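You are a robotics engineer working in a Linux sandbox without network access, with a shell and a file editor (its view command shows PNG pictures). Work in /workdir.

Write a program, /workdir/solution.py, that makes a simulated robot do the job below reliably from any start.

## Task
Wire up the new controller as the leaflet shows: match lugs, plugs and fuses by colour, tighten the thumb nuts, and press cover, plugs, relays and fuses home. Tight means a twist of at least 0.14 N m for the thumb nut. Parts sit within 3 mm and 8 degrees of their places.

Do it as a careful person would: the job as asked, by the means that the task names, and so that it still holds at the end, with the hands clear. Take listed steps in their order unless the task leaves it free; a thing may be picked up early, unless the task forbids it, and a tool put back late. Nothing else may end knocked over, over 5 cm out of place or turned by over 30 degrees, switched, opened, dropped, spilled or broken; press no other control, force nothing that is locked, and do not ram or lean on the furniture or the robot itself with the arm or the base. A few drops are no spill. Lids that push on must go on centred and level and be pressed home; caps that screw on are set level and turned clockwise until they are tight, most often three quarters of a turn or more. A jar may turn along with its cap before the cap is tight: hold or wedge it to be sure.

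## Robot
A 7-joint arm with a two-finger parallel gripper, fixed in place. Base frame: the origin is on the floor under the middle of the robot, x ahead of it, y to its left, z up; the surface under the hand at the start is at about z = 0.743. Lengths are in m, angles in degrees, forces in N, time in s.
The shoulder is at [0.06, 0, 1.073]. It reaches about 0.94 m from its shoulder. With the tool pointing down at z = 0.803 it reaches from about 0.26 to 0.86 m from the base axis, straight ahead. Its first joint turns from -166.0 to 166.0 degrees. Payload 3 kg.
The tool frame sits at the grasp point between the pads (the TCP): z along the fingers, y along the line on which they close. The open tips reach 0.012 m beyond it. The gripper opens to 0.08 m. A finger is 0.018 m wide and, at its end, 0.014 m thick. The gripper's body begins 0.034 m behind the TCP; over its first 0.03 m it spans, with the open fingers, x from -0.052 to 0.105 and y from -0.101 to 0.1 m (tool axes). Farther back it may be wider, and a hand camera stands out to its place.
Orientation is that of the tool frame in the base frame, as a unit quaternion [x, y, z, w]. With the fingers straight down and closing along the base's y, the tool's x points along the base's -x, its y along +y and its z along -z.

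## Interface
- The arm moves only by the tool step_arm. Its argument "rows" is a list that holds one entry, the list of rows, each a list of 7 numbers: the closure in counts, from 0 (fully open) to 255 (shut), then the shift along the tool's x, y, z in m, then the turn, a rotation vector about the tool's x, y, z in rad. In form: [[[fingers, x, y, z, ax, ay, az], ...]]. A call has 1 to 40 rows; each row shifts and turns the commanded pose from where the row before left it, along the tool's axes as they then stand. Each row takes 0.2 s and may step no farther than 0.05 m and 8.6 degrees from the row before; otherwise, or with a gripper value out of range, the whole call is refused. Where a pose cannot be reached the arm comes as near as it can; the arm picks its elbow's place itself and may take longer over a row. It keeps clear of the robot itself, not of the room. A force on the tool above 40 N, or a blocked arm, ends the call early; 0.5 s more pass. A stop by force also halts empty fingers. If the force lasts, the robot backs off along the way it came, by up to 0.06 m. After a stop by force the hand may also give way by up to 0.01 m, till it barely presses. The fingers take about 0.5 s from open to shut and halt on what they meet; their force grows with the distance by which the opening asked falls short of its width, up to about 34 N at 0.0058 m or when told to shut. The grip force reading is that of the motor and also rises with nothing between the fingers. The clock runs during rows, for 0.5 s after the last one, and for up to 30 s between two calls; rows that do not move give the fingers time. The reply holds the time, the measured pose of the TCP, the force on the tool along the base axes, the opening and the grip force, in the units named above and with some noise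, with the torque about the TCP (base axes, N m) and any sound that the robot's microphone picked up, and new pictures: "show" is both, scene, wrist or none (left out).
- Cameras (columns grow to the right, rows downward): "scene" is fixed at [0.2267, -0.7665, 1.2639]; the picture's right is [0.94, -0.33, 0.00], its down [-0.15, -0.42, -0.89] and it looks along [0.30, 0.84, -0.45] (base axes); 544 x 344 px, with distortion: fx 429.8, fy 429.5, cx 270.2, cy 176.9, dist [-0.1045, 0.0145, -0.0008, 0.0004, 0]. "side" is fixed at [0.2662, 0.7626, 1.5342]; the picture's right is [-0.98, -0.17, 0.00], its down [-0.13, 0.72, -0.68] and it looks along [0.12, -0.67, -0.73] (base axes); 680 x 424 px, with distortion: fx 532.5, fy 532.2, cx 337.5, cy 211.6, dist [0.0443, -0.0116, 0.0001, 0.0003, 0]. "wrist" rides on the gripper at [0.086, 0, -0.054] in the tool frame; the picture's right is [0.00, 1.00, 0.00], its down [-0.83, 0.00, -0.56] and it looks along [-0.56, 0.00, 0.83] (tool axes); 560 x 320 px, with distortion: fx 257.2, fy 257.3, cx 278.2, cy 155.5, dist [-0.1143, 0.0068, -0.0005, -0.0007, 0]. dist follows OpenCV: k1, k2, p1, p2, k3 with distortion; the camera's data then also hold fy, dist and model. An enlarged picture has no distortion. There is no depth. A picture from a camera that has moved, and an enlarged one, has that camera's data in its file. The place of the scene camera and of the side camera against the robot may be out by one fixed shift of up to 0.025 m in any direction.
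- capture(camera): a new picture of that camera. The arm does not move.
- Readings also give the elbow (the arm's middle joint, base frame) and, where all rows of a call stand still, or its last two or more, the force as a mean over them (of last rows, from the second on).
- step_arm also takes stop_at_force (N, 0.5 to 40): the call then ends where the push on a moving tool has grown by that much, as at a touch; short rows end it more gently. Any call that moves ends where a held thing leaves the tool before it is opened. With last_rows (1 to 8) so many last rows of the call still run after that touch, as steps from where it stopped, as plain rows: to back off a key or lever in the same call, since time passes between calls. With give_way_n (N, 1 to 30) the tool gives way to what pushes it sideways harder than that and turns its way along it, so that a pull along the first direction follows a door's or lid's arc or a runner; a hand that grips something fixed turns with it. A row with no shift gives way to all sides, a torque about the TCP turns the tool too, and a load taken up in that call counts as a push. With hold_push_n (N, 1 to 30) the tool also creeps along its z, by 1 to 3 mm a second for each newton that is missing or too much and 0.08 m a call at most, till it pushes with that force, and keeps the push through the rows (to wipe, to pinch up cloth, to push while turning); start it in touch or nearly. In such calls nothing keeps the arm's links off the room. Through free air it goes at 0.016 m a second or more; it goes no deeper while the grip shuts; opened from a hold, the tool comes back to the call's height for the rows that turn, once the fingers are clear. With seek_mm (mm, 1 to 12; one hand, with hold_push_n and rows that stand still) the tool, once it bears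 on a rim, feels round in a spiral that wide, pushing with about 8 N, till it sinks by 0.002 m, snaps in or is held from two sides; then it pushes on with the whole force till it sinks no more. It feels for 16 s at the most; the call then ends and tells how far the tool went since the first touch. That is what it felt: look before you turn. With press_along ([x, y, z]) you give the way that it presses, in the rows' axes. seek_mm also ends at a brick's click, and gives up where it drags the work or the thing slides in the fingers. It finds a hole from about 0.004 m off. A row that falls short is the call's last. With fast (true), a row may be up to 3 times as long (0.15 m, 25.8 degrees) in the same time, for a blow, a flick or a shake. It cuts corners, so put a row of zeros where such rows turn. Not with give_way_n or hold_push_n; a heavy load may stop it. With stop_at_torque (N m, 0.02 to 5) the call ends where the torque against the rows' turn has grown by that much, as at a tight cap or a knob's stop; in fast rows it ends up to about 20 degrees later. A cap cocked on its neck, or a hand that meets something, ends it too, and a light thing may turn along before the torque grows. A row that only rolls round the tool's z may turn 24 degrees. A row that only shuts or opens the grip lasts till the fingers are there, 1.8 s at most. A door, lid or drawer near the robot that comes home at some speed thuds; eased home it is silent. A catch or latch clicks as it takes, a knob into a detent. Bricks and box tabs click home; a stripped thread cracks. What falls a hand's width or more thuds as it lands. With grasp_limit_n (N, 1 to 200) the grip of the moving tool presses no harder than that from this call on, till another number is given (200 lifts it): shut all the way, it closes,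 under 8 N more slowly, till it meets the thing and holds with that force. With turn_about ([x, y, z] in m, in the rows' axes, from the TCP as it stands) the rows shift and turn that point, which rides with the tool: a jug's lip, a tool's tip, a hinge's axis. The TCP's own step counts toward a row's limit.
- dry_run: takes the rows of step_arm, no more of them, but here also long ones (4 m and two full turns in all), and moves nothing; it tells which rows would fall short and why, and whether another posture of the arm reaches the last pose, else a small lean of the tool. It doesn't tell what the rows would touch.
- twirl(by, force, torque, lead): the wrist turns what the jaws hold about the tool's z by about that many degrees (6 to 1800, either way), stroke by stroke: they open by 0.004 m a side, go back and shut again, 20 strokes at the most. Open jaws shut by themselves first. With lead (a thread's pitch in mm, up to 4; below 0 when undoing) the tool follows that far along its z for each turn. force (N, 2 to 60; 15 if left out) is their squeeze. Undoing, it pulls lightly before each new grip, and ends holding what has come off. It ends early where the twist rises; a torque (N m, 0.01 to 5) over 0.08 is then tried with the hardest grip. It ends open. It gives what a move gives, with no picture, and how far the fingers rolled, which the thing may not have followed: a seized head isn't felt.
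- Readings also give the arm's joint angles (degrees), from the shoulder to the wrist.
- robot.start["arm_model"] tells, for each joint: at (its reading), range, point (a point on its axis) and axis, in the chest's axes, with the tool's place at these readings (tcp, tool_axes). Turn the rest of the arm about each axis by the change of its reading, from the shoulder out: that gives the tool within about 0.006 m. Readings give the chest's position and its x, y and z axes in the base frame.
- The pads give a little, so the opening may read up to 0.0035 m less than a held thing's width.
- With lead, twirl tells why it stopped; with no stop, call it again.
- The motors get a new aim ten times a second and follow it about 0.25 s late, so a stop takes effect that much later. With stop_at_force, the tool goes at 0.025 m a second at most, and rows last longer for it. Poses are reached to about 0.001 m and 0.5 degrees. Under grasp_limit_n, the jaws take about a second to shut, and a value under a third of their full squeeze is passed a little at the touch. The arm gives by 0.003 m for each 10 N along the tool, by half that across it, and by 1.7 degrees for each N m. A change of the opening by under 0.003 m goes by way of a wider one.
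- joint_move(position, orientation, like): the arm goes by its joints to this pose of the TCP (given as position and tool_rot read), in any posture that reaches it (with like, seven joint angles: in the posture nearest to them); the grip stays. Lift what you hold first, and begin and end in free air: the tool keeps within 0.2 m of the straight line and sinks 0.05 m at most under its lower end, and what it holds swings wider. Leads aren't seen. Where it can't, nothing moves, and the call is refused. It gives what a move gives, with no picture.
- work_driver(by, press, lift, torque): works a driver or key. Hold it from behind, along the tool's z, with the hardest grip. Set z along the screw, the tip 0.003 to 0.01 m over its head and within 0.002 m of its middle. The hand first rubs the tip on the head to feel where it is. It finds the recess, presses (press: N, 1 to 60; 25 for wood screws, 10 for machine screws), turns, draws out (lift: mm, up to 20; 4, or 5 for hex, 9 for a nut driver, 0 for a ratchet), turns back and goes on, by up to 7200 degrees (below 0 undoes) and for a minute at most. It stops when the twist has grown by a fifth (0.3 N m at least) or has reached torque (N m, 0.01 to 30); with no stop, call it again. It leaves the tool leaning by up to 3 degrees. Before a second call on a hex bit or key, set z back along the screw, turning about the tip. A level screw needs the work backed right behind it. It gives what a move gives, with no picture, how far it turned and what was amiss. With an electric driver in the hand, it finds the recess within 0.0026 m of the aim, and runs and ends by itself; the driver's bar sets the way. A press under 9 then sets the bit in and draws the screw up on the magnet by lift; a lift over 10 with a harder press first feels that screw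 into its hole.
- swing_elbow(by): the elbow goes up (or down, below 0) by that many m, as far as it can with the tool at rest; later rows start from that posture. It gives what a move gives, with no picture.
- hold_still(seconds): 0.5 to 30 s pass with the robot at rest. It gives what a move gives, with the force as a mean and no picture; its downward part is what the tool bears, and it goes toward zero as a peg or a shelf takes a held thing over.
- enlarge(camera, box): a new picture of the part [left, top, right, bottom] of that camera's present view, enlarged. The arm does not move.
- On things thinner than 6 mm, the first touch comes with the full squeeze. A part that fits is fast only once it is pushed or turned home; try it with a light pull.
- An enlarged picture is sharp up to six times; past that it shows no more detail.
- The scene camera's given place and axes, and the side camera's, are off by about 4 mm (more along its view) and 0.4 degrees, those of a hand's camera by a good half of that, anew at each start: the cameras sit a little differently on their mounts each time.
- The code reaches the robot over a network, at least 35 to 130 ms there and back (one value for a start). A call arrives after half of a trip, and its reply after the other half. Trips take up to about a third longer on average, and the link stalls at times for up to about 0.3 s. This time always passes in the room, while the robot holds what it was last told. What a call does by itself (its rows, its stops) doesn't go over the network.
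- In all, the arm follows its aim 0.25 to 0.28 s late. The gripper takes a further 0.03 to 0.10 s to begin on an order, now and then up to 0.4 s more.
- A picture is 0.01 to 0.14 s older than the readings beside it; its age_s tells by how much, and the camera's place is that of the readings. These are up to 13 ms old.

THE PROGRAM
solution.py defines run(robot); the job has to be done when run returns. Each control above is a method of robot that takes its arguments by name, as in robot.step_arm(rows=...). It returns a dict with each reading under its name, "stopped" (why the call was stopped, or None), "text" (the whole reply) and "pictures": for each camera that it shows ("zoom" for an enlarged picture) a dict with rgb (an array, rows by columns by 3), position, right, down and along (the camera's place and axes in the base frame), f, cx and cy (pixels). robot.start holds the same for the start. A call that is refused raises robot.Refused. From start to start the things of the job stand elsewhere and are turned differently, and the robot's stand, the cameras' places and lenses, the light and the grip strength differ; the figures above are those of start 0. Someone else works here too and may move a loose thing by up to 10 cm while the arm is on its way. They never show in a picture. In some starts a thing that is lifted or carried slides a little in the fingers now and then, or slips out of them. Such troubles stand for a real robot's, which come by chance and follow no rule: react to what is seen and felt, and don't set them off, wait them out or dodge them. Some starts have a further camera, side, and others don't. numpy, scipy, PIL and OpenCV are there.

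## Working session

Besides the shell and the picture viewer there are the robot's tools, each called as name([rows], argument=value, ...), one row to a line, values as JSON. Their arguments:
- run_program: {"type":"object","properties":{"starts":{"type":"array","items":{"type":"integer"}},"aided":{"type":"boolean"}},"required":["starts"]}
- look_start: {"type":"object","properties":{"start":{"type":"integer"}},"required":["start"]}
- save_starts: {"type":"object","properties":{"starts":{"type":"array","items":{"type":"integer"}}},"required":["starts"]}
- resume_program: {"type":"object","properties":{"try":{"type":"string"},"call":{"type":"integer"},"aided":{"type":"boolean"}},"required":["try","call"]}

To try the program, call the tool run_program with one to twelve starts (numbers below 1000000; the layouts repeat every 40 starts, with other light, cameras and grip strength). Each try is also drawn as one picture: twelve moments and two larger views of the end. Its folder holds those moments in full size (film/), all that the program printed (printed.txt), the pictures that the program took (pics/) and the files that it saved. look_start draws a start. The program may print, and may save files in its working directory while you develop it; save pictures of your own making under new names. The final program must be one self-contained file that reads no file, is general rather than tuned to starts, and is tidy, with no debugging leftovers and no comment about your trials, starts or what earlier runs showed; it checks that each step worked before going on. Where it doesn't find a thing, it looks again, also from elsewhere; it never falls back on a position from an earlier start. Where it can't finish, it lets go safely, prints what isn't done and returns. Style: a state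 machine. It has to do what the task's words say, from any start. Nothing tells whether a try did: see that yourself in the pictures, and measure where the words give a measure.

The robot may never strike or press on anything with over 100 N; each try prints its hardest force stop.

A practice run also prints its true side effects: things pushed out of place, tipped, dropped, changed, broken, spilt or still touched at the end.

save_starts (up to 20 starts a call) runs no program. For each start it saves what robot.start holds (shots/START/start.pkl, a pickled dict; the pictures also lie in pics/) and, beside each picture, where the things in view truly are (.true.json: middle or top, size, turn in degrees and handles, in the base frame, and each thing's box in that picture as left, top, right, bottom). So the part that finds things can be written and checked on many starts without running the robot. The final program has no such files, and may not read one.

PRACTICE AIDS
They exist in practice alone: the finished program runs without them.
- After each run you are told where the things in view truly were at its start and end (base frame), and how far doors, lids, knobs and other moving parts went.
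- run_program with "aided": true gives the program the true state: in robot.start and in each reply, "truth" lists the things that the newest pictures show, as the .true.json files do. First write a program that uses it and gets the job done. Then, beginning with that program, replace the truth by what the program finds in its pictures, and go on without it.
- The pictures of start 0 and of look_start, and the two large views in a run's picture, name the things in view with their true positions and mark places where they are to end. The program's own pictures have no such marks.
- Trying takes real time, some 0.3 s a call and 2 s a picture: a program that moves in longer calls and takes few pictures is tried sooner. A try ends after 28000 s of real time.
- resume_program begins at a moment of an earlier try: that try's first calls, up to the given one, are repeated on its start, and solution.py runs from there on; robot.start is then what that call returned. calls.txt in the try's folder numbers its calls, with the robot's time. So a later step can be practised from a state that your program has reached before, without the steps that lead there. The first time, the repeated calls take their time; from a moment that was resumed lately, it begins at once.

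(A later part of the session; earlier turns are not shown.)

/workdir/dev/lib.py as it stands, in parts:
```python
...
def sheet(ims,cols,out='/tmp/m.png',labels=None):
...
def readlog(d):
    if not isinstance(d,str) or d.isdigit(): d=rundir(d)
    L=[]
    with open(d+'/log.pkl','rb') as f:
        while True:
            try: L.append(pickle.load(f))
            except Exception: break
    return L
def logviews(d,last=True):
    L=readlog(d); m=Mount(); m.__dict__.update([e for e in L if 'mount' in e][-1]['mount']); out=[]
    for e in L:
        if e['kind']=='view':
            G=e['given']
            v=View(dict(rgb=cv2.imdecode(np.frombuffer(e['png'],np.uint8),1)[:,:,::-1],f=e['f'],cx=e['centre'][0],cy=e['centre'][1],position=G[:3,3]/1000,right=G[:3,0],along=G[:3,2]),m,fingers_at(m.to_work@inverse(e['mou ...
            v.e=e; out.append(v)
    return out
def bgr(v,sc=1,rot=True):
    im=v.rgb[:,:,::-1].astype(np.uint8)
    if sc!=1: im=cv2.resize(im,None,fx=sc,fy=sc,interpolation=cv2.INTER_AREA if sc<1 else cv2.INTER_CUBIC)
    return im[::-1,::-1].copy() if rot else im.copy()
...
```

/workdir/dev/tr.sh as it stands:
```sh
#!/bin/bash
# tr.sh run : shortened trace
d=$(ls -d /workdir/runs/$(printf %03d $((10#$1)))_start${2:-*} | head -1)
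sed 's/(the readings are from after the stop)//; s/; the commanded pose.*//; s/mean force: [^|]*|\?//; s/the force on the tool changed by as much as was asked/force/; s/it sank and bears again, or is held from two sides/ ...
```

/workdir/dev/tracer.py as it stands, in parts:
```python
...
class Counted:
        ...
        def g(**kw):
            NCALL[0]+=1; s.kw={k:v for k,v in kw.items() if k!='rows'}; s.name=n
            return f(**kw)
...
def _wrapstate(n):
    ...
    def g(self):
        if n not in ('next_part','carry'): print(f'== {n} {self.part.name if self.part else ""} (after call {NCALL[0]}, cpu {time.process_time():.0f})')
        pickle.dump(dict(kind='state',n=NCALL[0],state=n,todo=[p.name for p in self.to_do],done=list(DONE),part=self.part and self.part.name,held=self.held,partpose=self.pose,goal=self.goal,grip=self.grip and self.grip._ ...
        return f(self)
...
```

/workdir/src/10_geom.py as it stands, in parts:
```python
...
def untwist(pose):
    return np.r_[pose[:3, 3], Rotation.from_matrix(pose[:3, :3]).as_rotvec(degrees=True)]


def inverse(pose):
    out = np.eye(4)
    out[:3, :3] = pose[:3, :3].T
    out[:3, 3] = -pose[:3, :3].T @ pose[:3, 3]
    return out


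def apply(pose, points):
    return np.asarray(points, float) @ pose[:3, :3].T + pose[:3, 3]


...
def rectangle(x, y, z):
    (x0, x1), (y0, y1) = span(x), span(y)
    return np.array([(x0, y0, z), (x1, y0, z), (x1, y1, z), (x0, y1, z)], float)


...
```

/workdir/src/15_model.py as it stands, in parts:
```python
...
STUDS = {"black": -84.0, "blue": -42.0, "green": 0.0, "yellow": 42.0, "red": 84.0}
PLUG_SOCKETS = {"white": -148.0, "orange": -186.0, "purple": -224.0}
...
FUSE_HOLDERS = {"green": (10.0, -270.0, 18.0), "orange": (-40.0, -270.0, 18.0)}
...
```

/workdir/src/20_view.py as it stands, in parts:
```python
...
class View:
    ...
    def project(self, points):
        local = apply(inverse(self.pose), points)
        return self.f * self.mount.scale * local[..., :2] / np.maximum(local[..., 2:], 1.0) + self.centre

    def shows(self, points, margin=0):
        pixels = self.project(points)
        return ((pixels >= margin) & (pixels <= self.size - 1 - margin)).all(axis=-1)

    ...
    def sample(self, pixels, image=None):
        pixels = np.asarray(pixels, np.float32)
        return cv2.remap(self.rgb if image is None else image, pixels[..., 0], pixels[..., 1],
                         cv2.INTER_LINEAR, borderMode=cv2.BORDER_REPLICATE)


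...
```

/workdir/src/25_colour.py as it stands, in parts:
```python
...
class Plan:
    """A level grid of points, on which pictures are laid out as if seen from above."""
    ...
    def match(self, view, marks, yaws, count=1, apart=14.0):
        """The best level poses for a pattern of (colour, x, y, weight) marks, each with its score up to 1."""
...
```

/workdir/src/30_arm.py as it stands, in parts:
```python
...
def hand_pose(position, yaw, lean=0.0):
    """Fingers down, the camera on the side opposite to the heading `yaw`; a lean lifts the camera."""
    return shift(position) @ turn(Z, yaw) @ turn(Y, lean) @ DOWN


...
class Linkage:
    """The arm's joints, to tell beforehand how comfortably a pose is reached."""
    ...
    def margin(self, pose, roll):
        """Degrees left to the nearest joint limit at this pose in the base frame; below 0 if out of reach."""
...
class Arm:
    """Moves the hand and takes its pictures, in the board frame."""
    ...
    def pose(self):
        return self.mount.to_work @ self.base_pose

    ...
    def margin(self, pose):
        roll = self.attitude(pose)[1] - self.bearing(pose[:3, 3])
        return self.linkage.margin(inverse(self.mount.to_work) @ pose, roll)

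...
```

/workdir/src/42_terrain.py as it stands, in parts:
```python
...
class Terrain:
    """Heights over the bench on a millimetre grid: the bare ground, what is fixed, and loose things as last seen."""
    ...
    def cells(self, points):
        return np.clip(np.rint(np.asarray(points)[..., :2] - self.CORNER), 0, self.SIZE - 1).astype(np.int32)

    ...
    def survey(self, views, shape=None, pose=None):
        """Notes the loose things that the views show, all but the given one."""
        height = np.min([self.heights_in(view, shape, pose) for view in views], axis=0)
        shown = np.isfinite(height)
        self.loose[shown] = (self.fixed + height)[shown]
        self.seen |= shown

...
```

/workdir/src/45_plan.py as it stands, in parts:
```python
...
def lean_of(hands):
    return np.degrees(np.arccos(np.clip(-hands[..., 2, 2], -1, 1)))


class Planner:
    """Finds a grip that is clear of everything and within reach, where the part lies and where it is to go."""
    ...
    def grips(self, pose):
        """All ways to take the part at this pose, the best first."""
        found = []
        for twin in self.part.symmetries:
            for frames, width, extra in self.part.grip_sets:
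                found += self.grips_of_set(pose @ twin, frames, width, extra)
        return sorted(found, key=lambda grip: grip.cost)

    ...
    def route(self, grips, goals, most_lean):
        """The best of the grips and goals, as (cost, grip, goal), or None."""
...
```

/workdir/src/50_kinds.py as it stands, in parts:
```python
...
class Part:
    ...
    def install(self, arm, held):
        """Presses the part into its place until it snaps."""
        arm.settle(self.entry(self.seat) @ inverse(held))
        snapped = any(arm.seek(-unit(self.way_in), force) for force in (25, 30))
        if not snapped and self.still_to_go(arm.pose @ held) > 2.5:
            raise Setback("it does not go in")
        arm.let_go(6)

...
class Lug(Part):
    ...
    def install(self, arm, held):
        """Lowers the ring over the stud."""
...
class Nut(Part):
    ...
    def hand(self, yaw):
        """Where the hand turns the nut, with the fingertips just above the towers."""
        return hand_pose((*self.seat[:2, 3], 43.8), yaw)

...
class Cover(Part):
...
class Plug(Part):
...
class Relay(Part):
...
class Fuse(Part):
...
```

run_program(starts=[0,3,4,9,16,18,19,22,29,30])

```text
start 0: the program ran to its end; ended at 944 s after 564 calls; force stops 0; side effects: none; picture: runs/020_start0/film.png
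truly, at the start (base frame, m): red power lug middle [0.617, 0.283, 0.749], turned -115.0 degrees; yellow power lug middle [0.568, 0.274, 0.748], turned -90.0 degrees; green power lug middle [0.51, 0.258, 0.748], turned -90.0 degrees; blue power lug middle [0.471, 0.248, 0.748], turned -87.0 degrees; black power lug middle [0.441, 0.16, 0.748], turned -89.0 degrees; thumb nut middle [0.281, 0.379, 0.75], turned -93.0 degrees; thumb nut middle [0.308, 0.342, 0.75], turned -90.0 degrees; thumb nut middle [0.285, 0.272, 0.75], turned -87.0 degrees; thumb nut middle [0.29, 0.229, 0.75], turned -19.0 degrees; thumb nut middle [0.282, 0.092, 0.75], turned 156.0 degrees; terminal cover middle [0.577, 0.38, 0.752], turned -1.0 degrees; white throttle plug middle [0.485, -0.187, 0.749], turned -2.0 degrees; orange hall plug middle [0.55, -0.175, 0.749], turned 5.0 degrees; purple brake plug middle [0.606, -0.206, 0.749], turned 0.0 degrees; power relay middle [0.37, 0.37, 0.765], turned -90.0 degrees; power relay middle [0.373, 0.305, 0.765], turned 178.0 degrees
truly, at the end (base frame, m): red power lug middle [0.395, 0.135, 0.761], turned 4.0 degrees; yellow power lug middle [0.393, 0.092, 0.761], turned 1.0 degrees; green power lug middle [0.394, 0.051, 0.761], turned 4.0 degrees; blue power lug middle [0.386, -0.004, 0.763], turned 2.0 degrees; black power lug middle [0.393, -0.033, 0.761], turned 3.0 degrees; thumb nut middle [0.375, 0.092, 0.772], turned 164.0 degrees; thumb nut middle [0.375, 0.05, 0.772], turned 152.0 degrees; thumb nut middle [0.375, 0.008, 0.772], turned 33.0 degrees; thumb nut middle [0.375, -0.034, 0.772], turned 99.0 degrees; thumb nut middle [0.282, 0.092, 0.75], turned 156.0 degrees; terminal cover middle [0.376, 0.005, 0.774], turned -90.0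 degrees; white throttle plug middle [0.441, -0.098, 0.758], turned -90.0 degrees; orange hall plug middle [0.441, -0.135, 0.759], turned -90.0 degrees; purple brake plug middle [0.441, -0.174, 0.759], turned -90.0 degrees; power relay middle [0.37, 0.37, 0.765], turned -90.0 degrees; power relay middle [0.373, 0.305, 0.765], turned 178.0 degrees

start 3: the program ran to its end; ended at 1035 s after 731 calls; force stops 5, the hardest at 47 N; side effects: none; picture: runs/020_start3/film.png
truly, at the start (base frame, m): red power lug middle [0.435, 0.539, 0.75], turned -113.0 degrees; yellow power lug middle [0.409, 0.661, 0.748], turned -60.0 degrees; green power lug middle [0.372, 0.559, 0.748], turned -45.0 degrees; blue power lug middle [0.363, 0.518, 0.748], turned -51.0 degrees; black power lug middle [0.353, 0.479, 0.748], turned -45.0 degrees; thumb nut middle [0.127, 0.526, 0.75], turned -60.0 degrees; thumb nut middle [0.153, 0.495, 0.75], turned -45.0 degrees; thumb nut middle [0.223, 0.381, 0.75], turned -43.0 degrees; thumb nut middle [0.177, 0.436, 0.75], turned -54.0 degrees; thumb nut middle [0.259, 0.358, 0.75], turned 170.0 degrees; terminal cover middle [0.3, 0.691, 0.752], turned 47.0 degrees; white throttle plug middle [0.643, 0.242, 0.749], turned 41.0 degrees; orange hall plug middle [0.704, 0.263, 0.749], turned 51.0 degrees; purple brake plug middle [0.764, 0.324, 0.749], turned 43.0 degrees; power relay middle [0.177, 0.559, 0.765], turned -45.0 degrees; power relay middle [0.273, 0.567, 0.757], turned -45.0 degrees
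truly, at the end (base frame, m): red power lug middle [0.456, 0.417, 0.748], turned 18.0 degrees; yellow power lug middle [0.589, 0.378, 0.751], turned -111.0 degrees; green power lug middle [0.415, 0.352, 0.761], turned 63.0 degrees; blue power lug middle [0.449, 0.319, 0.761], turned 47.0 degrees; black power lug middle [0.479, 0.29, 0.761], turned 46.0 degrees; thumb nut middle [0.444, 0.385, 0.753], turned -175.0 degrees; thumb nut middle [0.377, 0.366, 0.772], turned -124.0 degrees; thumb nut middle [0.436, 0.306, 0.772], turned 178.0 degrees; thumb nut middle [0.466, 0.276, 0.772], turned -155.0 degrees; thumb nut middle [0.407, 0.336, 0.772], turned -170.0 degrees; terminal cover middle [0.407, 0.336, 0.777], turned 135.0 degrees; white throttle plug middle [0.558, 0.278, 0.758], turned -45.0 degrees; orange hall plug middle [0.585, 0.251, 0.759], turned -45.0 degrees; purple brake plug middle [0.612, 0.224, 0.759], turned -45.0 degrees; power relay middle [0.177, 0.559, 0.765], turned -45.0 degrees; power relay middle [0.273, 0.567, 0.757], turned -45.0 degrees

start 4: the program ran to its end; ended at 1044 s after 647 calls; force stops 0; side effects: none; picture: runs/020_start4/film.png
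truly, at the start (base frame, m): red power lug middle [0.432, 0.715, 0.748], turned -66.0 degrees; yellow power lug middle [0.379, 0.678, 0.748], turned -44.0 degrees; green power lug middle [0.359, 0.642, 0.748], turned -49.0 degrees; blue power lug middle [0.357, 0.593, 0.748], turned -45.0 degrees; black power lug middle [0.353, 0.549, 0.748], turned -45.0 degrees; thumb nut middle [0.118, 0.6, 0.75], turned -43.0 degrees; thumb nut middle [0.151, 0.562, 0.75], turned 50.0 degrees; thumb nut middle [0.189, 0.541, 0.75], turned -42.0 degrees; thumb nut middle [0.227, 0.48, 0.75], turned -37.0 degrees; thumb nut middle [0.239, 0.437, 0.75], turned 36.0 degrees; terminal cover middle [0.266, 0.792, 0.752], turned 68.0 degrees; white throttle plug middle [0.643, 0.336, 0.749], turned 42.0 degrees; orange hall plug middle [0.711, 0.355, 0.749], turned 44.0 degrees; purple brake plug middle [0.767, 0.4, 0.749], turned 52.0 degrees; power relay middle [0.107, 0.659, 0.754], turned 3.0 degrees; power relay middle [0.217, 0.589, 0.765], turned -45.0 degrees
truly, at the end (base frame, m): red power lug middle [0.36, 0.479, 0.761], turned 46.0 degrees; yellow power lug middle [0.39, 0.449, 0.761], turned 47.0 degrees; green power lug middle [0.42, 0.42, 0.761], turned 46.0 degrees; blue power lug middle [0.45, 0.39, 0.761], turned 43.0 degrees; black power lug middle [0.48, 0.36, 0.761], turned 45.0 degrees; thumb nut middle [0.347, 0.466, 0.772], turned -82.0 degrees; thumb nut middle [0.407, 0.407, 0.772], turned 92.0 degrees; thumb nut middle [0.377, 0.436, 0.772], turned -131.0 degrees; thumb nut middle [0.436, 0.377, 0.772], turned -69.0 degrees; thumb nut middle [0.466, 0.347, 0.772], turned 45.0 degrees; terminal cover middle [0.266, 0.792, 0.752], turned 68.0 degrees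; white throttle plug middle [0.558, 0.349, 0.758], turned -45.0 degrees; orange hall plug middle [0.585, 0.322, 0.759], turned -45.0 degrees; purple brake plug middle [0.767, 0.4, 0.749], turned 52.0 degrees; power relay middle [0.107, 0.659, 0.754], turned 3.0 degrees; power relay middle [0.217, 0.589, 0.765], turned -45.0 degrees

start 9: the program ran to its end; ended at 850 s after 547 calls; force stops 0; side effects: none; picture: runs/020_start9/film.png
truly, at the start (base frame, m): red power lug middle [0.432, 0.503, 0.749], turned 121.0 degrees; yellow power lug middle [0.398, 0.524, 0.748], turned -49.0 degrees; green power lug middle [0.373, 0.487, 0.748], turned -45.0 degrees; blue power lug middle [0.348, 0.465, 0.748], turned -47.0 degrees; black power lug middle [0.384, 0.397, 0.748], turned -39.0 degrees; thumb nut middle [0.091, 0.449, 0.75], turned -121.0 degrees; thumb nut middle [0.128, 0.411, 0.75], turned -45.0 degrees; thumb nut middle [0.182, 0.398, 0.75], turned -41.0 degrees; thumb nut middle [0.202, 0.309, 0.75], turned -60.0 degrees; thumb nut middle [0.244, 0.333, 0.75], turned -45.0 degrees; terminal cover middle [0.344, 0.64, 0.752], turned 51.0 degrees; white throttle plug middle [0.651, 0.165, 0.749], turned 46.0 degrees; orange hall plug middle [0.677, 0.236, 0.749], turned 43.0 degrees; purple brake plug middle [0.75, 0.282, 0.749], turned 46.0 degrees; power relay middle [0.094, 0.483, 0.754], turned 5.0 degrees; power relay middle [0.217, 0.448, 0.765], turned -45.0 degrees
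truly, at the end (base frame, m): red power lug middle [0.432, 0.503, 0.749], turned 121.0 degrees; yellow power lug middle [0.398, 0.524, 0.748], turned -49.0 degrees; green power lug middle [0.419, 0.279, 0.761], turned 48.0 degrees; blue power lug middle [0.449, 0.248, 0.761], turned 46.0 degrees; black power lug middle [0.479, 0.219, 0.761], turned 45.0 degrees; thumb nut middle [0.091, 0.449, 0.75], turned -121.0 degrees; thumb nut middle [0.436, 0.235, 0.772], turned 12.0 degrees; thumb nut middle [0.407, 0.265, 0.772], turned 111.0 degrees; thumb nut middle [0.466, 0.206, 0.772], turned -129.0 degrees; thumb nut middle [0.377, 0.295, 0.772], turned 147.0 degrees; terminal cover middle [0.407, 0.265, 0.777], turned 135.0 degrees; white throttle plug middle [0.558, 0.207, 0.758], turned -45.0 degrees; orange hall plug middle [0.585, 0.181, 0.759], turned -45.0 degrees; purple brake plug middle [0.612, 0.154, 0.758], turned -45.0 degrees; power relay middle [0.097, 0.491, 0.754], turned -23.0 degrees; power relay middle [0.217, 0.448, 0.765], turned -45.0 degrees

start 16: the program ran to its end; ended at 964 s after 574 calls; force stops 0; side effects: none; picture: runs/020_start16/film.png
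truly, at the start (base frame, m): red power lug middle [0.472, 0.47, 0.748], turned 104.0 degrees; yellow power lug middle [0.437, 0.51, 0.748], turned -51.0 degrees; green power lug middle [0.404, 0.489, 0.748], turned -47.0 degrees; blue power lug middle [0.42, 0.415, 0.748], turned -46.0 degrees; black power lug middle [0.402, 0.37, 0.748], turned -42.0 degrees; thumb nut middle [0.142, 0.388, 0.75], turned -148.0 degrees; thumb nut middle [0.172, 0.431, 0.75], turned 74.0 degrees; thumb nut middle [0.207, 0.343, 0.75], turned -37.0 degrees; thumb nut middle [0.254, 0.323, 0.75], turned -18.0 degrees; thumb nut middle [0.313, 0.233, 0.75], turned -60.0 degrees; terminal cover middle [0.378, 0.666, 0.752], turned 70.0 degrees; white throttle plug middle [0.691, 0.185, 0.749], turned 43.0 degrees; orange hall plug middle [0.756, 0.172, 0.749], turned 44.0 degrees; purple brake plug middle [0.796, 0.226, 0.749], turned 48.0 degrees; power relay middle [0.224, 0.533, 0.754], turned -126.0 degrees; power relay middle [0.252, 0.412, 0.765], turned -45.0 degrees
truly, at the end (base frame, m): red power lug middle [0.396, 0.303, 0.761], turned 48.0 degrees; yellow power lug middle [0.413, 0.276, 0.761], turned 45.0 degrees; green power lug middle [0.455, 0.243, 0.761], turned 47.0 degrees; blue power lug middle [0.484, 0.214, 0.761], turned 47.0 degrees; black power lug middle [0.514, 0.184, 0.761], turned 47.0 degrees; thumb nut middle [0.472, 0.2, 0.772], turned -12.0 degrees; thumb nut middle [0.442, 0.23, 0.772], turned 66.0 degrees; thumb nut middle [0.501, 0.17, 0.772], turned -73.0 degrees; thumb nut middle [0.383, 0.289, 0.772], turned -19.0 degrees; thumb nut middle [0.412, 0.26, 0.772], turned 171.0 degrees; terminal cover middle [0.442, 0.23, 0.777], turned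 -45.0 degrees; white throttle plug middle [0.593, 0.172, 0.759], turned -45.0 degrees; orange hall plug middle [0.62, 0.145, 0.759], turned -45.0 degrees; purple brake plug middle [0.647, 0.118, 0.759], turned -45.0 degrees; power relay middle [0.224, 0.533, 0.754], turned -126.0 degrees; power relay middle [0.252, 0.412, 0.765], turned -45.0 degrees

start 18: the program ran to its end; ended at 535 s after 343 calls; force stops 0; side effects: none; picture: runs/020_start18/film.png
truly, at the start (base frame, m): red power lug middle [0.584, -0.402, 0.748], turned -160.0 degrees; yellow power lug middle [0.554, -0.292, 0.749], turned -158.0 degrees; green power lug middle [0.474, -0.285, 0.748], turned -137.0 degrees; blue power lug middle [0.432, -0.259, 0.748], turned -131.0 degrees; black power lug middle [0.401, -0.237, 0.748], turned -137.0 degrees; thumb nut middle [0.422, -0.014, 0.75], turned -163.0 degrees; thumb nut middle [0.381, -0.035, 0.75], turned -172.0 degrees; thumb nut middle [0.352, -0.074, 0.75], turned -135.0 degrees; thumb nut middle [0.337, -0.114, 0.75], turned -135.0 degrees; thumb nut middle [0.3, -0.086, 0.75], turned 124.0 degrees; terminal cover middle [0.632, -0.187, 0.752], turned -67.0 degrees; white throttle plug middle [0.161, -0.565, 0.749], turned -49.0 degrees; orange hall plug middle [0.188, -0.594, 0.749], turned -47.0 degrees; purple brake plug middle [0.205, -0.63, 0.749], turned -40.0 degrees; power relay middle [0.453, -0.071, 0.765], turned -135.0 degrees; power relay middle [0.412, -0.111, 0.765], turned -135.0 degrees
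truly, at the end (base frame, m): red power lug middle [0.585, -0.402, 0.748], turned -159.0 degrees; yellow power lug middle [0.272, -0.284, 0.761], turned -45.0 degrees; green power lug middle [0.247, -0.31, 0.764], turned -30.0 degrees; blue power lug middle [0.213, -0.343, 0.764], turned -45.0 degrees; black power lug middle [0.182, -0.375, 0.765], turned -51.0 degrees; thumb nut middle [0.422, -0.014, 0.75], turned -163.0 degrees; thumb nut middle [0.26, -0.271, 0.772], turned -10.0 degrees; thumb nut middle [0.352, -0.074, 0.75], turned -135.0 degrees; thumb nut middle [0.337, -0.114, 0.75], turned -135.0 degrees; thumb nut middle [0.3, -0.086, 0.75], turned 124.0 degrees; terminal cover middle [0.23, -0.301, 0.777], turned -135.0 degrees; white throttle plug middle [0.172, -0.452, 0.758], turned -135.0 degrees; orange hall plug middle [0.145, -0.479, 0.758], turned -135.0 degrees; purple brake plug middle [0.118, -0.506, 0.759], turned -135.0 degrees; power relay middle [0.453, -0.071, 0.765], turned -135.0 degrees; power relay middle [0.412, -0.111, 0.765], turned -135.0 degrees

start 19: the program ran to its end; ended at 1172 s after 776 calls; force stops 1, the hardest at 40 N; side effects: none; picture: runs/020_start19/film.png
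truly, at the start (base frame, m): red power lug middle [0.297, 0.518, 0.75], turned -37.0 degrees; yellow power lug middle [0.26, 0.564, 0.749], turned -50.0 degrees; green power lug middle [0.32, 0.472, 0.748], turned -139.0 degrees; blue power lug middle [0.293, 0.421, 0.75], turned 47.0 degrees; black power lug middle [0.26, 0.44, 0.748], turned -42.0 degrees; thumb nut middle [0.002, 0.47, 0.75], turned -30.0 degrees; thumb nut middle [0.04, 0.448, 0.75], turned -46.0 degrees; thumb nut middle [0.081, 0.43, 0.75], turned -56.0 degrees; thumb nut middle [0.113, 0.405, 0.75], turned -45.0 degrees; thumb nut middle [0.125, 0.357, 0.75], turned -34.0 degrees; terminal cover middle [0.182, 0.702, 0.752], turned 44.0 degrees; white throttle plug middle [0.559, 0.241, 0.749], turned 37.0 degrees; orange hall plug middle [0.606, 0.249, 0.749], turned 46.0 degrees; purple brake plug middle [0.659, 0.288, 0.749], turned 47.0 degrees; power relay middle [0.092, 0.587, 0.755], turned -29.0 degrees; power relay middle [0.111, 0.483, 0.765], turned -45.0 degrees
truly, at the end (base frame, m): red power lug middle [0.257, 0.372, 0.761], turned 36.0 degrees; yellow power lug middle [0.28, 0.346, 0.761], turned 61.0 degrees; green power lug middle [0.314, 0.313, 0.761], turned 46.0 degrees; blue power lug middle [0.308, 0.416, 0.756], turned 74.0 degrees; black power lug middle [0.373, 0.254, 0.761], turned 44.0 degrees; thumb nut middle [0.241, 0.36, 0.772], turned 108.0 degrees; thumb nut middle [0.36, 0.241, 0.772], turned 130.0 degrees; thumb nut middle [0.301, 0.301, 0.772], turned 92.0 degrees; thumb nut middle [0.33, 0.271, 0.772], turned -173.0 degrees; thumb nut middle [0.271, 0.33, 0.772], turned 73.0 degrees; terminal cover middle [0.363, 0.24, 0.774], turned -45.0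 degrees; white throttle plug middle [0.452, 0.243, 0.759], turned -45.0 degrees; orange hall plug middle [0.479, 0.216, 0.759], turned -45.0 degrees; purple brake plug middle [0.506, 0.189, 0.759], turned -45.0 degrees; power relay middle [0.092, 0.587, 0.755], turned -29.0 degrees; power relay middle [0.111, 0.483, 0.765], turned -45.0 degrees

start 22: the program ran to its end; ended at 1000 s after 623 calls; force stops 1, the hardest at 40 N; side effects: none; picture: runs/020_start22/film.png
truly, at the start (base frame, m): red power lug middle [0.402, 0.541, 0.748], turned 102.0 degrees; yellow power lug middle [0.452, 0.578, 0.749], turned 8.0 degrees; green power lug middle [0.358, 0.537, 0.748], turned -39.0 degrees; blue power lug middle [0.352, 0.478, 0.748], turned -51.0 degrees; black power lug middle [0.314, 0.453, 0.748], turned -52.0 degrees; thumb nut middle [0.069, 0.473, 0.75], turned 165.0 degrees; thumb nut middle [0.099, 0.436, 0.75], turned -51.0 degrees; thumb nut middle [0.131, 0.411, 0.75], turned -39.0 degrees; thumb nut middle [0.175, 0.392, 0.75], turned -52.0 degrees; thumb nut middle [0.194, 0.357, 0.75], turned -41.0 degrees; terminal cover middle [0.28, 0.664, 0.752], turned 44.0 degrees; white throttle plug middle [0.61, 0.226, 0.749], turned 43.0 degrees; orange hall plug middle [0.655, 0.246, 0.749], turned 48.0 degrees; purple brake plug middle [0.672, 0.286, 0.749], turned 49.0 degrees; power relay middle [0.146, 0.605, 0.754], turned 87.0 degrees; power relay middle [0.182, 0.483, 0.765], turned -45.0 degrees
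truly, at the end (base frame, m): red power lug middle [0.32, 0.377, 0.763], turned 65.0 degrees; yellow power lug middle [0.355, 0.344, 0.761], turned 49.0 degrees; green power lug middle [0.384, 0.314, 0.761], turned 47.0 degrees; blue power lug middle [0.414, 0.284, 0.761], turned 45.0 degrees; black power lug middle [0.444, 0.254, 0.761], turned 45.0 degrees; thumb nut middle [0.312, 0.36, 0.776], turned -127.0 degrees; thumb nut middle [0.342, 0.33, 0.772], turned -113.0 degrees; thumb nut middle [0.371, 0.301, 0.772], turned 68.0 degrees; thumb nut middle [0.431, 0.241, 0.772], turned 141.0 degrees; thumb nut middle [0.401, 0.271, 0.772], turned -128.0 degrees; terminal cover middle [0.371, 0.301, 0.778], turned 135.0 degrees; white throttle plug middle [0.522, 0.243, 0.758], turned -45.0 degrees; orange hall plug middle [0.549, 0.216, 0.758], turned -45.0 degrees; purple brake plug middle [0.576, 0.189, 0.759], turned -45.0 degrees; power relay middle [0.146, 0.605, 0.754], turned 87.0 degrees; power relay middle [0.182, 0.483, 0.765], turned -45.0 degrees

start 29: the program ran to its end; ended at 525 s after 389 calls; force stops 3, the hardest at 66 N; side effects: none; picture: runs/020_start29/film.png
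truly, at the start (base frame, m): red power lug middle [0.375, 0.587, 0.749], turned 5.0 degrees; yellow power lug middle [0.336, 0.538, 0.748], turned -38.0 degrees; green power lug middle [0.299, 0.494, 0.748], turned -43.0 degrees; blue power lug middle [0.269, 0.468, 0.748], turned -43.0 degrees; black power lug middle [0.355, 0.369, 0.749], turned 113.0 degrees; thumb nut middle [0.054, 0.398, 0.75], turned 33.0 degrees; thumb nut middle [0.052, 0.457, 0.75], turned -55.0 degrees; thumb nut middle [0.167, 0.333, 0.75], turned -33.0 degrees; thumb nut middle [0.126, 0.356, 0.75], turned -50.0 degrees; thumb nut middle [0.184, 0.274, 0.75], turned 66.0 degrees; terminal cover middle [0.211, 0.658, 0.752], turned -6.0 degrees; white throttle plug middle [0.573, 0.195, 0.749], turned 40.0 degrees; orange hall plug middle [0.615, 0.243, 0.749], turned 41.0 degrees; purple brake plug middle [0.688, 0.259, 0.749], turned 43.0 degrees; power relay middle [0.074, 0.551, 0.754], turned 128.0 degrees; power relay middle [0.16, 0.542, 0.76], turned -106.0 degrees
truly, at the end (base frame, m): red power lug middle [0.285, 0.342, 0.763], turned 65.0 degrees; yellow power lug middle [0.316, 0.312, 0.763], turned 62.0 degrees; green power lug middle [0.337, 0.281, 0.764], turned 53.0 degrees; blue power lug middle [0.378, 0.248, 0.766], turned 46.0 degrees; black power lug middle [0.406, 0.222, 0.761], turned 57.0 degrees; thumb nut middle [0.054, 0.398, 0.75], turned 33.0 degrees; thumb nut middle [0.052, 0.457, 0.75], turned -55.0 degrees; thumb nut middle [0.167, 0.333, 0.75], turned -33.0 degrees; thumb nut middle [0.395, 0.206, 0.776], turned 93.0 degrees; thumb nut middle [0.184, 0.274, 0.75], turned 66.0 degrees; terminal cover middle [0.336, 0.265, 0.778], turned 135.0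 degrees; white throttle plug middle [0.487, 0.207, 0.758], turned -45.0 degrees; orange hall plug middle [0.514, 0.181, 0.758], turned -45.0 degrees; purple brake plug middle [0.541, 0.154, 0.758], turned -45.0 degrees; power relay middle [0.074, 0.551, 0.754], turned 128.0 degrees; power relay middle [0.16, 0.542, 0.76], turned -106.0 degrees

start 30: the program ran to its end; ended at 966 s after 623 calls; force stops 0; side effects: none; picture: runs/020_start30/film.png
truly, at the start (base frame, m): red power lug middle [0.521, 0.528, 0.748], turned 53.0 degrees; yellow power lug middle [0.41, 0.513, 0.748], turned -37.0 degrees; green power lug middle [0.413, 0.448, 0.748], turned -46.0 degrees; blue power lug middle [0.394, 0.398, 0.748], turned -45.0 degrees; black power lug middle [0.448, 0.322, 0.748], turned 160.0 degrees; thumb nut middle [0.171, 0.411, 0.75], turned 47.0 degrees; thumb nut middle [0.137, 0.392, 0.75], turned 40.0 degrees; thumb nut middle [0.192, 0.348, 0.75], turned -60.0 degrees; thumb nut middle [0.25, 0.32, 0.75], turned -55.0 degrees; thumb nut middle [0.319, 0.193, 0.75], turned -110.0 degrees; terminal cover middle [0.348, 0.593, 0.752], turned 46.0 degrees; white throttle plug middle [0.688, 0.171, 0.749], turned 45.0 degrees; orange hall plug middle [0.724, 0.185, 0.749], turned 45.0 degrees; purple brake plug middle [0.777, 0.248, 0.749], turned 48.0 degrees; power relay middle [0.235, 0.494, 0.754], turned -115.0 degrees; power relay middle [0.252, 0.412, 0.765], turned -45.0 degrees
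truly, at the end (base frame, m): red power lug middle [0.396, 0.303, 0.761], turned 46.0 degrees; yellow power lug middle [0.425, 0.273, 0.761], turned 47.0 degrees; green power lug middle [0.455, 0.243, 0.761], turned 48.0 degrees; blue power lug middle [0.485, 0.213, 0.761], turned 45.0 degrees; black power lug middle [0.462, 0.293, 0.748], turned 143.0 degrees; thumb nut middle [0.442, 0.23, 0.772], turned 173.0 degrees; thumb nut middle [0.501, 0.17, 0.772], turned -138.0 degrees; thumb nut middle [0.472, 0.2, 0.772], turned -41.0 degrees; thumb nut middle [0.412, 0.26, 0.772], turned 64.0 degrees; thumb nut middle [0.383, 0.289, 0.772], turned -174.0 degrees; terminal cover middle [0.442, 0.23, 0.777], turned -45.0 degrees; white throttle plug middle [0.688, 0.17, 0.749], turned 45.0 degrees; orange hall plug middle [0.724, 0.184, 0.749], turned 46.0 degrees; purple brake plug middle [0.647, 0.118, 0.759], turned -45.0 degrees; power relay middle [0.235, 0.494, 0.754], turned -115.0 degrees; power relay middle [0.252, 0.412, 0.765], turned -45.0 degrees
```

```bash
cd /workdir; cat > dev/sum.sh <<'E'
#!/bin/bash
# sum.sh run : setbacks of each start
for d in $(ls -dv /workdir/runs/$(printf %03d $((10#$1)))_start*); do echo "--- $(basename $d)"; awk '/^  #/{n=$1} !/^  #|^   fit|^== |^TUMB|^ /{print n, substr($0,1,110)}' $d/trace.txt | sed 's/thumb nut on the/nut/'; tail -3 $d/printed.txt | cut -c1-200; done
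E
chmod +x dev/sum.sh; dev/sum.sh 20
```

```text
--- 020_start0
#82 blue lug: the ring does not go over the stud
#137 blue lug: it is nowhere to be seen
#478 nut red stud: there is no room to grip it
#483 nut red stud: there is no room to grip it
--- 020_start3
#162 red lug: the fingers met something beside it
#179 red lug: stopped in row 10: the force on the tool passed its limit at 43 N (the readings are from after the st
#439 nut green stud: stopped in row 1: the force on the tool passed its limit at 41 N (the readings ar
#467 nut green stud: stopped in row 1: the force on the tool passed its limit at 47 N (the readings ar
#591 nut red stud: it is nowhere to be seen
#655 nut red stud: it is nowhere to be seen
--- 020_start4
#223 nut blue stud: it is no longer where it was seen
#592 cover: there is no room to grip it
#597 cover: there is no room to grip it
#640 purple plug: there is no room to grip it
#645 purple plug: there is no room to grip it
--- 020_start9
#107 yellow lug: there is no room to grip it
#112 yellow lug: there is no room to grip it
#117 red lug: there is no room to grip it
#122 red lug: there is no room to grip it
#450 nut red stud: the fingers met something beside it
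#467 nut red stud: the fingers met something beside it
--- 020_start16
--- 020_start18
#123 red lug: there is no room to grip it
#128 red lug: there is no room to grip it
#133 nut black stud: there is no room to grip it
#138 nut black stud: there is no room to grip it
#143 nut blue stud: there is no room to grip it
#148 nut blue stud: there is no room to grip it
#155 nut green stud: there is no room to grip it
#160 nut green stud: there is no room to grip it
#248 nut red stud: there is no room to grip it
#253 nut red stud: there is no room to grip it
#304 orange plug: the fingers met something beside it
--- 020_start19
#78 blue lug: it is no longer where it was seen
#101 blue lug: it is no longer where it was seen
#120 green lug: it does not sit in its place
#182 green lug: there is no room to grip it
#215 red lug: there is no room to grip it
#241 nut black stud: it is no longer where it was seen
#683 cover: it does not go in
#717 cover: it is nowhere to be seen
--- 020_start22
#461 nut red stud: it is no longer where it was seen
#511 nut red stud: it does not get tight
--- 020_start29
#54 black lug: the fingers met something beside it
#122 green lug: it does not sit in its place
#181 green lug: it is nowhere to be seen
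#227 nut black stud: there is no room to grip it
#262 nut black stud: it has come off the stud
#267 nut blue stud: there is no room to grip it
#272 nut blue stud: there is no room to grip it
#278 nut green stud: there is no room to grip it
#283 nut green stud: there is no room to grip it
#288 nut yellow stud: there is no room to grip it
#293 nut yellow stud: there is no room to grip it
#298 nut red stud: there is no room to grip it
#303 nut red stud: there is no room to grip it
#309 cover: the arm fell short of its goal
--- 020_start30
#85 black lug: there is no room to grip it
#90 black lug: there is no room to grip it
#540 cover: it is no longer where it was seen
#572 white plug: the fingers met something beside it
#582 white plug: the fingers met something beside it
#593 orange plug: the fingers met something beside it
#603 orange plug: the fingers met something beside it
```

```bash
cd /workdir
cat > dev/replan.py <<'E'
"""replan.py run start:call ... : redo survey + plan at the plan state at/before that call"""
from lib import *
def allparts():
    lugs=[Lug(c) for c in STUDS]
    return {p.name:p for p in lugs+[Nut(l) for l in lugs]+[Cover()]+[Plug(c) for c in PLUG_SOCKETS]+[Relay(0),Relay(1)]+[Fuse(c) for c in FUSE_HOLDERS]}
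class FakeRobot: pass
def fakearm(L,V):
    r=FakeRobot(); r.start=dict(L[0]['start']); r.start['pictures']['wrist']['rgb']=np.zeros(L[0]['shape'],np.uint8)
    a=Arm(r); a.mount=V[0].mount; return a
def terrain_pic(T,c,half=90,size=300):
    i,j=T.cells(c); h=np.maximum(T.loose,T.fixed); h=np.pad(h,half)[j:j+2*half,i:i+2*half]
    return cv2.resize(cv2.applyColorMap(np.clip((h+3)*7,0,255).astype(np.uint8),cv2.COLORMAP_TURBO),(size,size),interpolation=0).transpose(1,0,2)[::-1,::-1].copy()
def top_pic(v,c,half=90,size=300,z=3):
    P=Plan((c[0],c[1],z),half,2*half/size)
    return (v.sample(v.project(P.points))*v.shows(P.points)[...,None])[:size,:size,::-1].astype(np.uint8).transpose(1,0,2)[::-1,::-1].copy()
def mark(im,c,g,half=90):
    s=im.shape[0]/(2*half)
    for side in (-1,1):
        q=apply(g.hand,rectangle(17.6,sorted((side*g.opening/2,side*(g.opening/2+13.5))),12.2))
        cv2.polylines(im,[np.int32((half-(q[:,1::-1]-c[1::-1]))*s)],True,(255,255,255),1)
if __name__=='__main__':
  ims=[];lab=[]
  for a in sys.argv[2:]:
    s,n=map(int,a.split(':')); d=f'/workdir/runs/{int(sys.argv[1]):03d}_start{s}'; L=readlog(d); V=logviews(d)
    st=[e for e in L if e['kind']=='state' and e['state']=='plan' and e['n']<=n][-1]; P=allparts(); part=P[st['part']]; pose=st['partpose']
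    W=[v for v in V if v.e['n']<=st['n']]; wide=[v for v in W if v.e['where'].startswith('look_around')][-1]
    T=Terrain()
    for k in st['done']: T.install(P[k].shape,P[k].seat)
    T.survey([wide,W[-1]],part.shape,pose); arm=fakearm(L,V); pl=Planner(arm,T,part); G=pl.grips(pose); r=pl.route(G,[part.seat],part.most_lean)
    print(a,part.name,untwist(pose),len(G),r and round(r[0],1),[(round(arm.margin(g.hand)),round(arm.margin(part.seat@inverse(g.held))),round(float(lean_of(g.hand))),round(g.hand[2,3])) for g in G[:3]])
    c=pose[:3,3]; t=terrain_pic(T,c,70,200); p=top_pic(wide,c,70,200)
    if r: mark(t,c,r[1],70); mark(p,c,r[1],70)
    ims.append(np.hstack([p,t])); lab.append(a)
  sheet(ims,3,labels=lab)
E
cd dev; python replan.py 20 0:478 4:592 4:640 9:107 9:117 18:123 18:133 18:248 19:182 19:215 29:227 29:267 30:85 9:450 30:572
```

```text
0:478 thumb nut on the red stud [-93.39  42.39  -2.76   0.12   0.03  51.58] 6 None [(-5, 10, 0, 21), (-5, 10, 0, 21), (-5, 10, 0, 21)]
4:592 cover [ 171.72  372.46   22.29   -0.33   -0.73 -156.65] 2 None [(-90, 45, 0, 22), (-90, 45, 0, 22)]
4:640 purple plug [ 250.88 -257.09    6.45    1.86    1.1   -82.23] 2 None [(-90, 58, 2, 14), (-90, 12, 2, 14)]
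9:107 yellow lug [177.17 181.59   5.57   1.65   1.14  86.16] 0 None []
9:117 red lug [ 188.64  157.72    5.23   -1.23   -3.22 -105.84] 0 None []
18:123 red lug [318.88 172.57   5.53   2.71   1.26  66.62] 0 None []
18:133 thumb nut on the black stud [ -73.62  247.2    -2.72   -0.02   -0.14 -133.07] 24 None [(4, 15, 0, 21), (4, 15, 0, 21), (0, 15, 0, 21)]
18:248 thumb nut on the red stud [-73.54 246.95  -2.68  -0.09  -0.02  56.66] 24 None [(4, 8, 0, 22), (4, 8, 0, 22), (4, 8, 0, 22)]
19:182 green lug [173.55   0.93   5.44  -1.27  -1.28 173.67] 0 None []
19:215 red lug [ 97.48  65.41   5.77   1.14   3.46 172.7 ] 0 None []
29:227 thumb nut on the black stud [-101.28  113.45   -2.93    0.13    0.23  -85.71] 24 None [(4, 18, 0, 21), (4, 18, 0, 21), (4, 18, 0, 21)]
29:267 thumb nut on the blue stud [-100.76  113.54   -2.59    0.17    0.09  -53.26] 24 None [(4, 17, 0, 22), (4, 17, 0, 22), (4, 17, 0, 22)]
30:85 black lug [ 65.83  68.53   5.25   0.68  -0.21 -64.68] 0 None []
9:450 thumb nut on the red stud [-92.92 352.98  -2.97   0.11  -0.    10.64] 24 2.6 [(29, 25, 0, 21), (-1, 25, 0, 21), (29, 25, 0, 21)]
30:572 white plug [ 132.34 -213.26    6.26    0.25   -1.04  -89.94] 2 4.6 [(54, 52, 1, 14), (54, 2, 1, 14)]
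```

View /tmp/m.png

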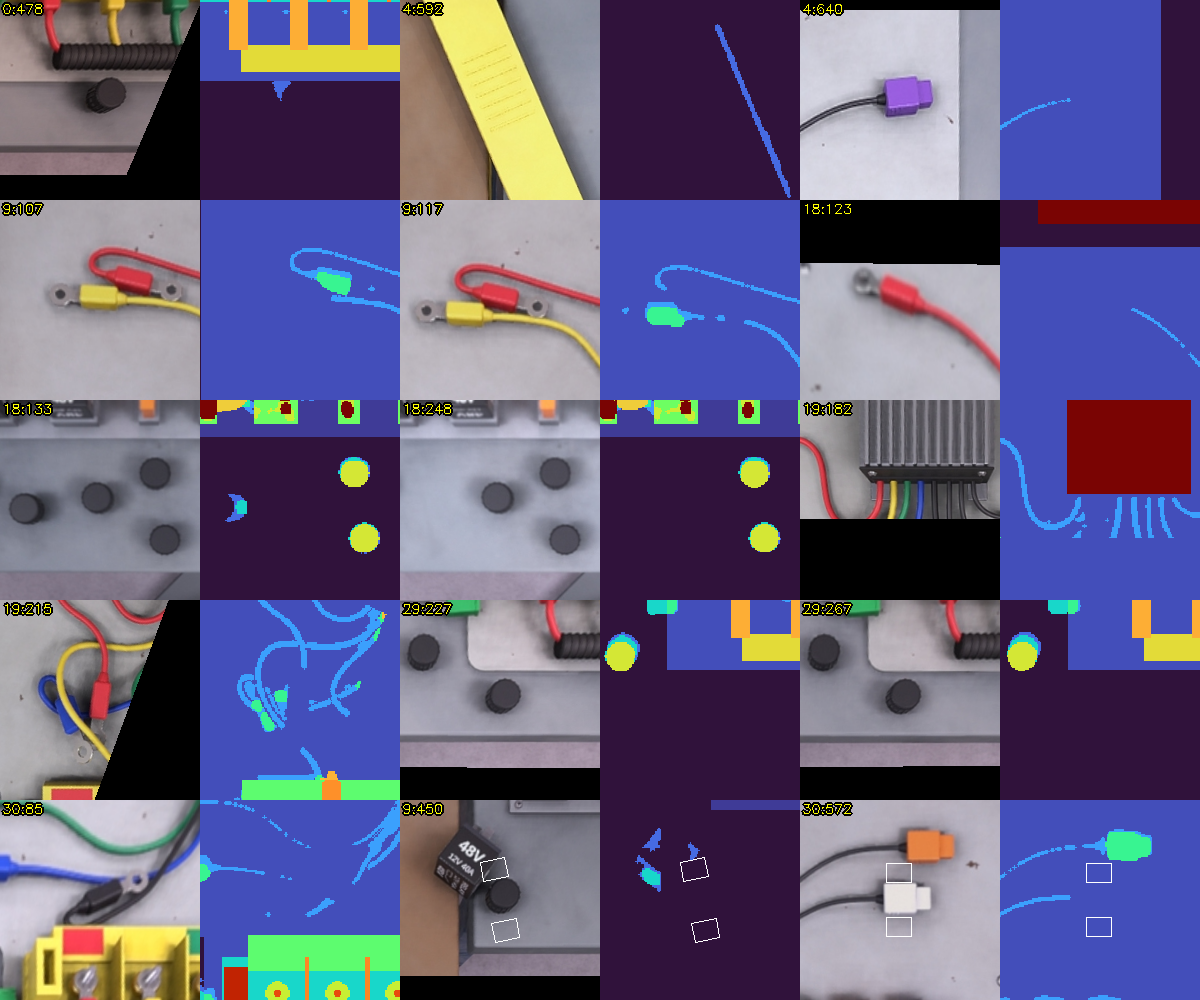

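```bash
cd /workdir/dev; cat > /tmp/a.py <<'E'
import sys; sys.path.insert(0,'/workdir/dev')
from replan import *
for s in (0,4,18,29):
    d=f'/workdir/runs/020_start{s}'; L=readlog(d); st=L[0]['start']; print(s,st['chest position'],st['chest axes'][0])
    if s==0: print(st['arm_model'])
    M=[e for e in L if e['kind']=='move']; J=np.array([e['reply']['joint angles'] for e in M]); print(J.min(0),J.max(0))
    k=Linkage(st)
    print([(r,[round(k.margin(hand_pose((r,0,z),0),0)) for z in (764,824,870)]) for r in (260,280,300,330,360,840,860,880,900)])
E
python /tmp/a.py; ./tr.sh 20 30 | sed -n '/^ #56[3-9]/p;/^ #57[0-2]/p' | cut -c1-150; ./tr.sh 20 29 | grep '^ #30[6-9]'| cut -c1-250; ./tr.sh 20 3 | grep '^ #\(43[3-9]\|17[6-9]\)'| cut -c1-150
```

```text
0 [0.0, -0.0, 1.0731] [1.0, 0.0004, 0.0]
{'at': [9.03, -8.16, 0.07, 134.8, 0.01, 53.35, 9.07], 'range': [[-164.0, 164.0], [-99.0, 99.0], [-164.0, 164.0], [6.0, 174.0], [-164.0, 164.0], [-33.0, 179.0], [-209.0, 119.0]], 'point': [[0.06, 0.0, 0.0], [0.06, 0.0, 0.0], [0.0157, -0.007, 0.3128], [0.0963, 0.0059, 0.3245], [0.4492, 0.0624, 0.1616], [0.4492, 0.0624, 0.1616], [0.5361, 0.0763, 0.0546]], 'axis': [[0.0, 0.0, 1.0], [-0.157, 0.9876, 0.0], [-0.1402, -0.0223, 0.9899], [-0.1581, 0.9874, -0.0002], [0.7924, 0.1268, -0.5967], [-0.158, 0.9874, -0.0001], [0.0002, 0.0, -1.0]], 'slides': [False, False, False, False, False, False, False], 'tcp': [0.5361, 0.0763, -0.0454], 'tool_axes': [[-1.0, -0.0005, -0.0002], [-0.0005, 1.0, 0.0], [0.0002, 0.0, -1.0]]}
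[-162.3  -53.9  -61.8   81.9  -90.8   -0.7 -208.9] [ 55.5  80.7 164.8 170.4  82.3  84.9 119.8]
[(260, [-11, -17, -18]), (280, [-8, -13, -14]), (300, [-5, -10, -11]), (330, [-1, -5, -5]), (360, [4, 1, 0]), (840, [30, 34, 35]), (860, [8, 18, 19]), (880, [-90, -90, -90]), (900, [-90, -90, -90])]
4 [-0.0, 0.0002, 1.0731] [1.0, 0.0, 0.0]
[ -11.7  -13.5   -8.9   35.7  -60.9   16.5 -153.1] [ 78.   80.8  62.8 145.6  11.6  99.2 119.1]
[(260, [-11, -17, -18]), (280, [-8, -13, -14]), (300, [-5, -10, -11]), (330, [-1, -5, -5]), (360, [4, 1, 0]), (840, [30, 34, 35]), (860, [8, 18, 19]), (880, [-90, -90, -90]), (900, [-90, -90, -90])]
18 [-0.0, -0.0001, 1.073] [1.0, 0.0, 0.0]
[ -89.2  -40.7 -147.8   83.   -76.7    4.1 -209.3] [126.4  82.8  12.7 170.5 100.2  90.2  51.1]
[(260, [-11, -17, -18]), (280, [-8, -13, -15]), (300, [-5, -10, -11]), (330, [-1, -5, -5]), (360, [4, 1, 0]), (840, [30, 34, 35]), (860, [8, 18, 20]), (880, [-90, -90, -90]), (900, [-90, -90, -90])]
29 [-0.0, 0.0001, 1.073] [1.0, 0.0, 0.0]
[-126.6  -63.4  -13.8   75.7  -64.     7.4 -163.4] [ 80.   50.4 150.  164.1  79.6  94.8 112.4]
[(260, [-11, -17, -18]), (280, [-8, -13, -15]), (300, [-5, -10, -11]), (330, [-1, -5, -5]), (360, [4, 1, 0]), (840, [30, 34, 35]), (860, [8, 18, 20]), (880, [-90, -90, -90]), (900, [-90, -90, -90])]
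 #563 view 115 is_home<check at [0. 0. 34.]
 #564 t883 travel<look_around p[160.2 -198.2 247.3] y-0 l13 d[-0.6 1.9 2.1] F[-0.3 -0.6 0.5] w49.6/0 
 #565 view 116 look_around<search at [160. -200. 5.]
 #566 view 117 identify<search at [133. -214. 6.]
 #567 t888 travel<pick_up p[131.5 -211.3 64.3] y90 l1 d[-0.8 0.9 0.5] F[-0.3 0.8 -1.3] w24.5/0 
 #568 view 118 pick_up at [132. -215. 6.]
 #569 t890 settle<pick_up p[132.8 -211. 33.8] y90 l1 d[0.6 1.2 2.2] F[0.6 0.6 0.8] w24.5/0 
 #570 t890 settle<pick_up p[132.7 -212.1 31.3] y90 l1 d[0.6 0.1 -0.3] F[-0.4 0.2 -0.5] w24.5/0 
 #571 t892 touch<pick_up p[132.3 -212.8 25.3] y90 l1 d[0. 0. 0.] F[-1.9 -0.1 0.6] w24.2/0 stop 5: force
 #572 t893 pick_up p[131.2 -212.4 26.2] y90 l1 d[-1.1 0.3 0.3] F[0.2 0.2 0.3] w24.4/0 
 #306 t406 travel<look_around p[147.5 362.8 237.5] y-0 l3 d[2.9 2.8 1.4] F[0.1 0.2 0. ] w80.0/0 
 #307 view 110 look_around<search at [210. 360. 5.]
 #308 view 111 identify<search at [189. 367. 21.]
 #309 t410 travel<pick_up p[194.5 364.6 73.2] y-52 l0 d[5.9 -1.6 2.4] F[-0.3 -0.3 0.4] w53.1/0 
 #176 t267 touch<pick_up p[98.1 61.4 18.6] y88 l3 d[1.3 0.3 0.4] F[1.5 0.2 0.6] w20.3/0 
 #177 t268 pick_up p[97.7 61.7 18.4] y88 l3 d[0.8 0.6 0.2] F[0.1 1. 0.9] w11.2/26 
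 #178 t270 pick_up p[96.6 61.2 62.5] y88 l3 d[-0.2 0.1 -0.8] F[0.1 -0.7 -0.4] w11.2/26 
 #179 t272 travel<carry p[70. 62.7 73.2] y140 l2 d[0. 0. 0.] F[4.2 -2.6 -2.2] w11.1/26 stop 10: the force on the tool passed its limit at 43 N 
 #433 t682 touch<straighten p[42.9 -3.4 37.1] y-0 l0 d[-0.3 0.2 -1.5] F[-0.4 0.8 -0.4] w19.2/0 
 #434 t684 straighten<install p[40.7 -1.8 65.5] y-0 l0 d[-2.3 -0.5 -1.6] F[0.1 -0.4 -0.3] w19.2/0 
 #435 t685 travel<install p[-0.8 0.6 53.9] y-0 l0 d[-0.8 0.5 -1.9] F[0.5 -0.9 -1.3] w27.5/0 
 #436 t686 roll_to<tighten p[2.9 -1.3 55.1] y54 l0 d[2.8 -1.3 -0.7] F[8.3 -2.2 -2.1] w25.7/0 
 #437 t687 settle<tighten p[2.8 -1.6 49. ] y53 l0 d[2.8 -1.7 5.2] F[5.7 -3.6 15.2] w26.0/0 
 #438 t688 settle<tighten p[2.6 -1.1 48.9] y53 l0 d[2.6 -1.1 5.1] F[11.2 -6.1 24.8] w25.0/0 
 #439 t689 settle<tighten p[3.6 -0.3 49.5] y53 l0 d[0. 0. 0.] F[4.2 1.3 -3.2] w26.8/0 stop 1: the force on the tool passed its limit at 41 N 
```

```bash
cd /workdir/dev; cat > seq.py <<'E'
"""seq.py run pattern scale cols start:from:to ... : views whose origin matches"""
from lib import *
import re
ims=[];lab=[]
for a in sys.argv[5:]:
    s,n0,n1=map(int,a.split(':')[:3]); mx=int((a.split(':')+[99])[3])
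    for v in [v for v in logviews(f'/workdir/runs/{int(sys.argv[1]):03d}_start{s}') if n0<=v.e['n']<=n1 and re.match(sys.argv[2],v.e['where'])][:mx]:
        ims.append(bgr(v,float(sys.argv[3]))); lab.append(f"{s} #{v.e['n']} {v.e['where'].split('<')[0]}")
sheet(ims,int(sys.argv[4]),labels=lab)
E
python seq.py 20 look_around 0.55 5 3:38:200:5 19:38:130:5 30:36:90:5 29:38:130:5; for s in 3 19 30 29; do ./tr.sh 20 $s | grep -m6 '== search' | sed 's/== search//; s/(after call//; s/, cpu.*//' | tr '\n' ' '; echo; done
```

```text
 black lug  42  blue lug  62  green lug  81  yellow lug  101  red lug  123  red lug  164 
 black lug  46  blue lug  65  blue lug  80  green lug  103  green lug  122  yellow lug  184 
 black lug  46  black lug  87  blue lug  92  green lug  113  yellow lug  132  red lug  149 
 black lug  44  black lug  56  blue lug  79  green lug  101  green lug  124  yellow lug  183 
```

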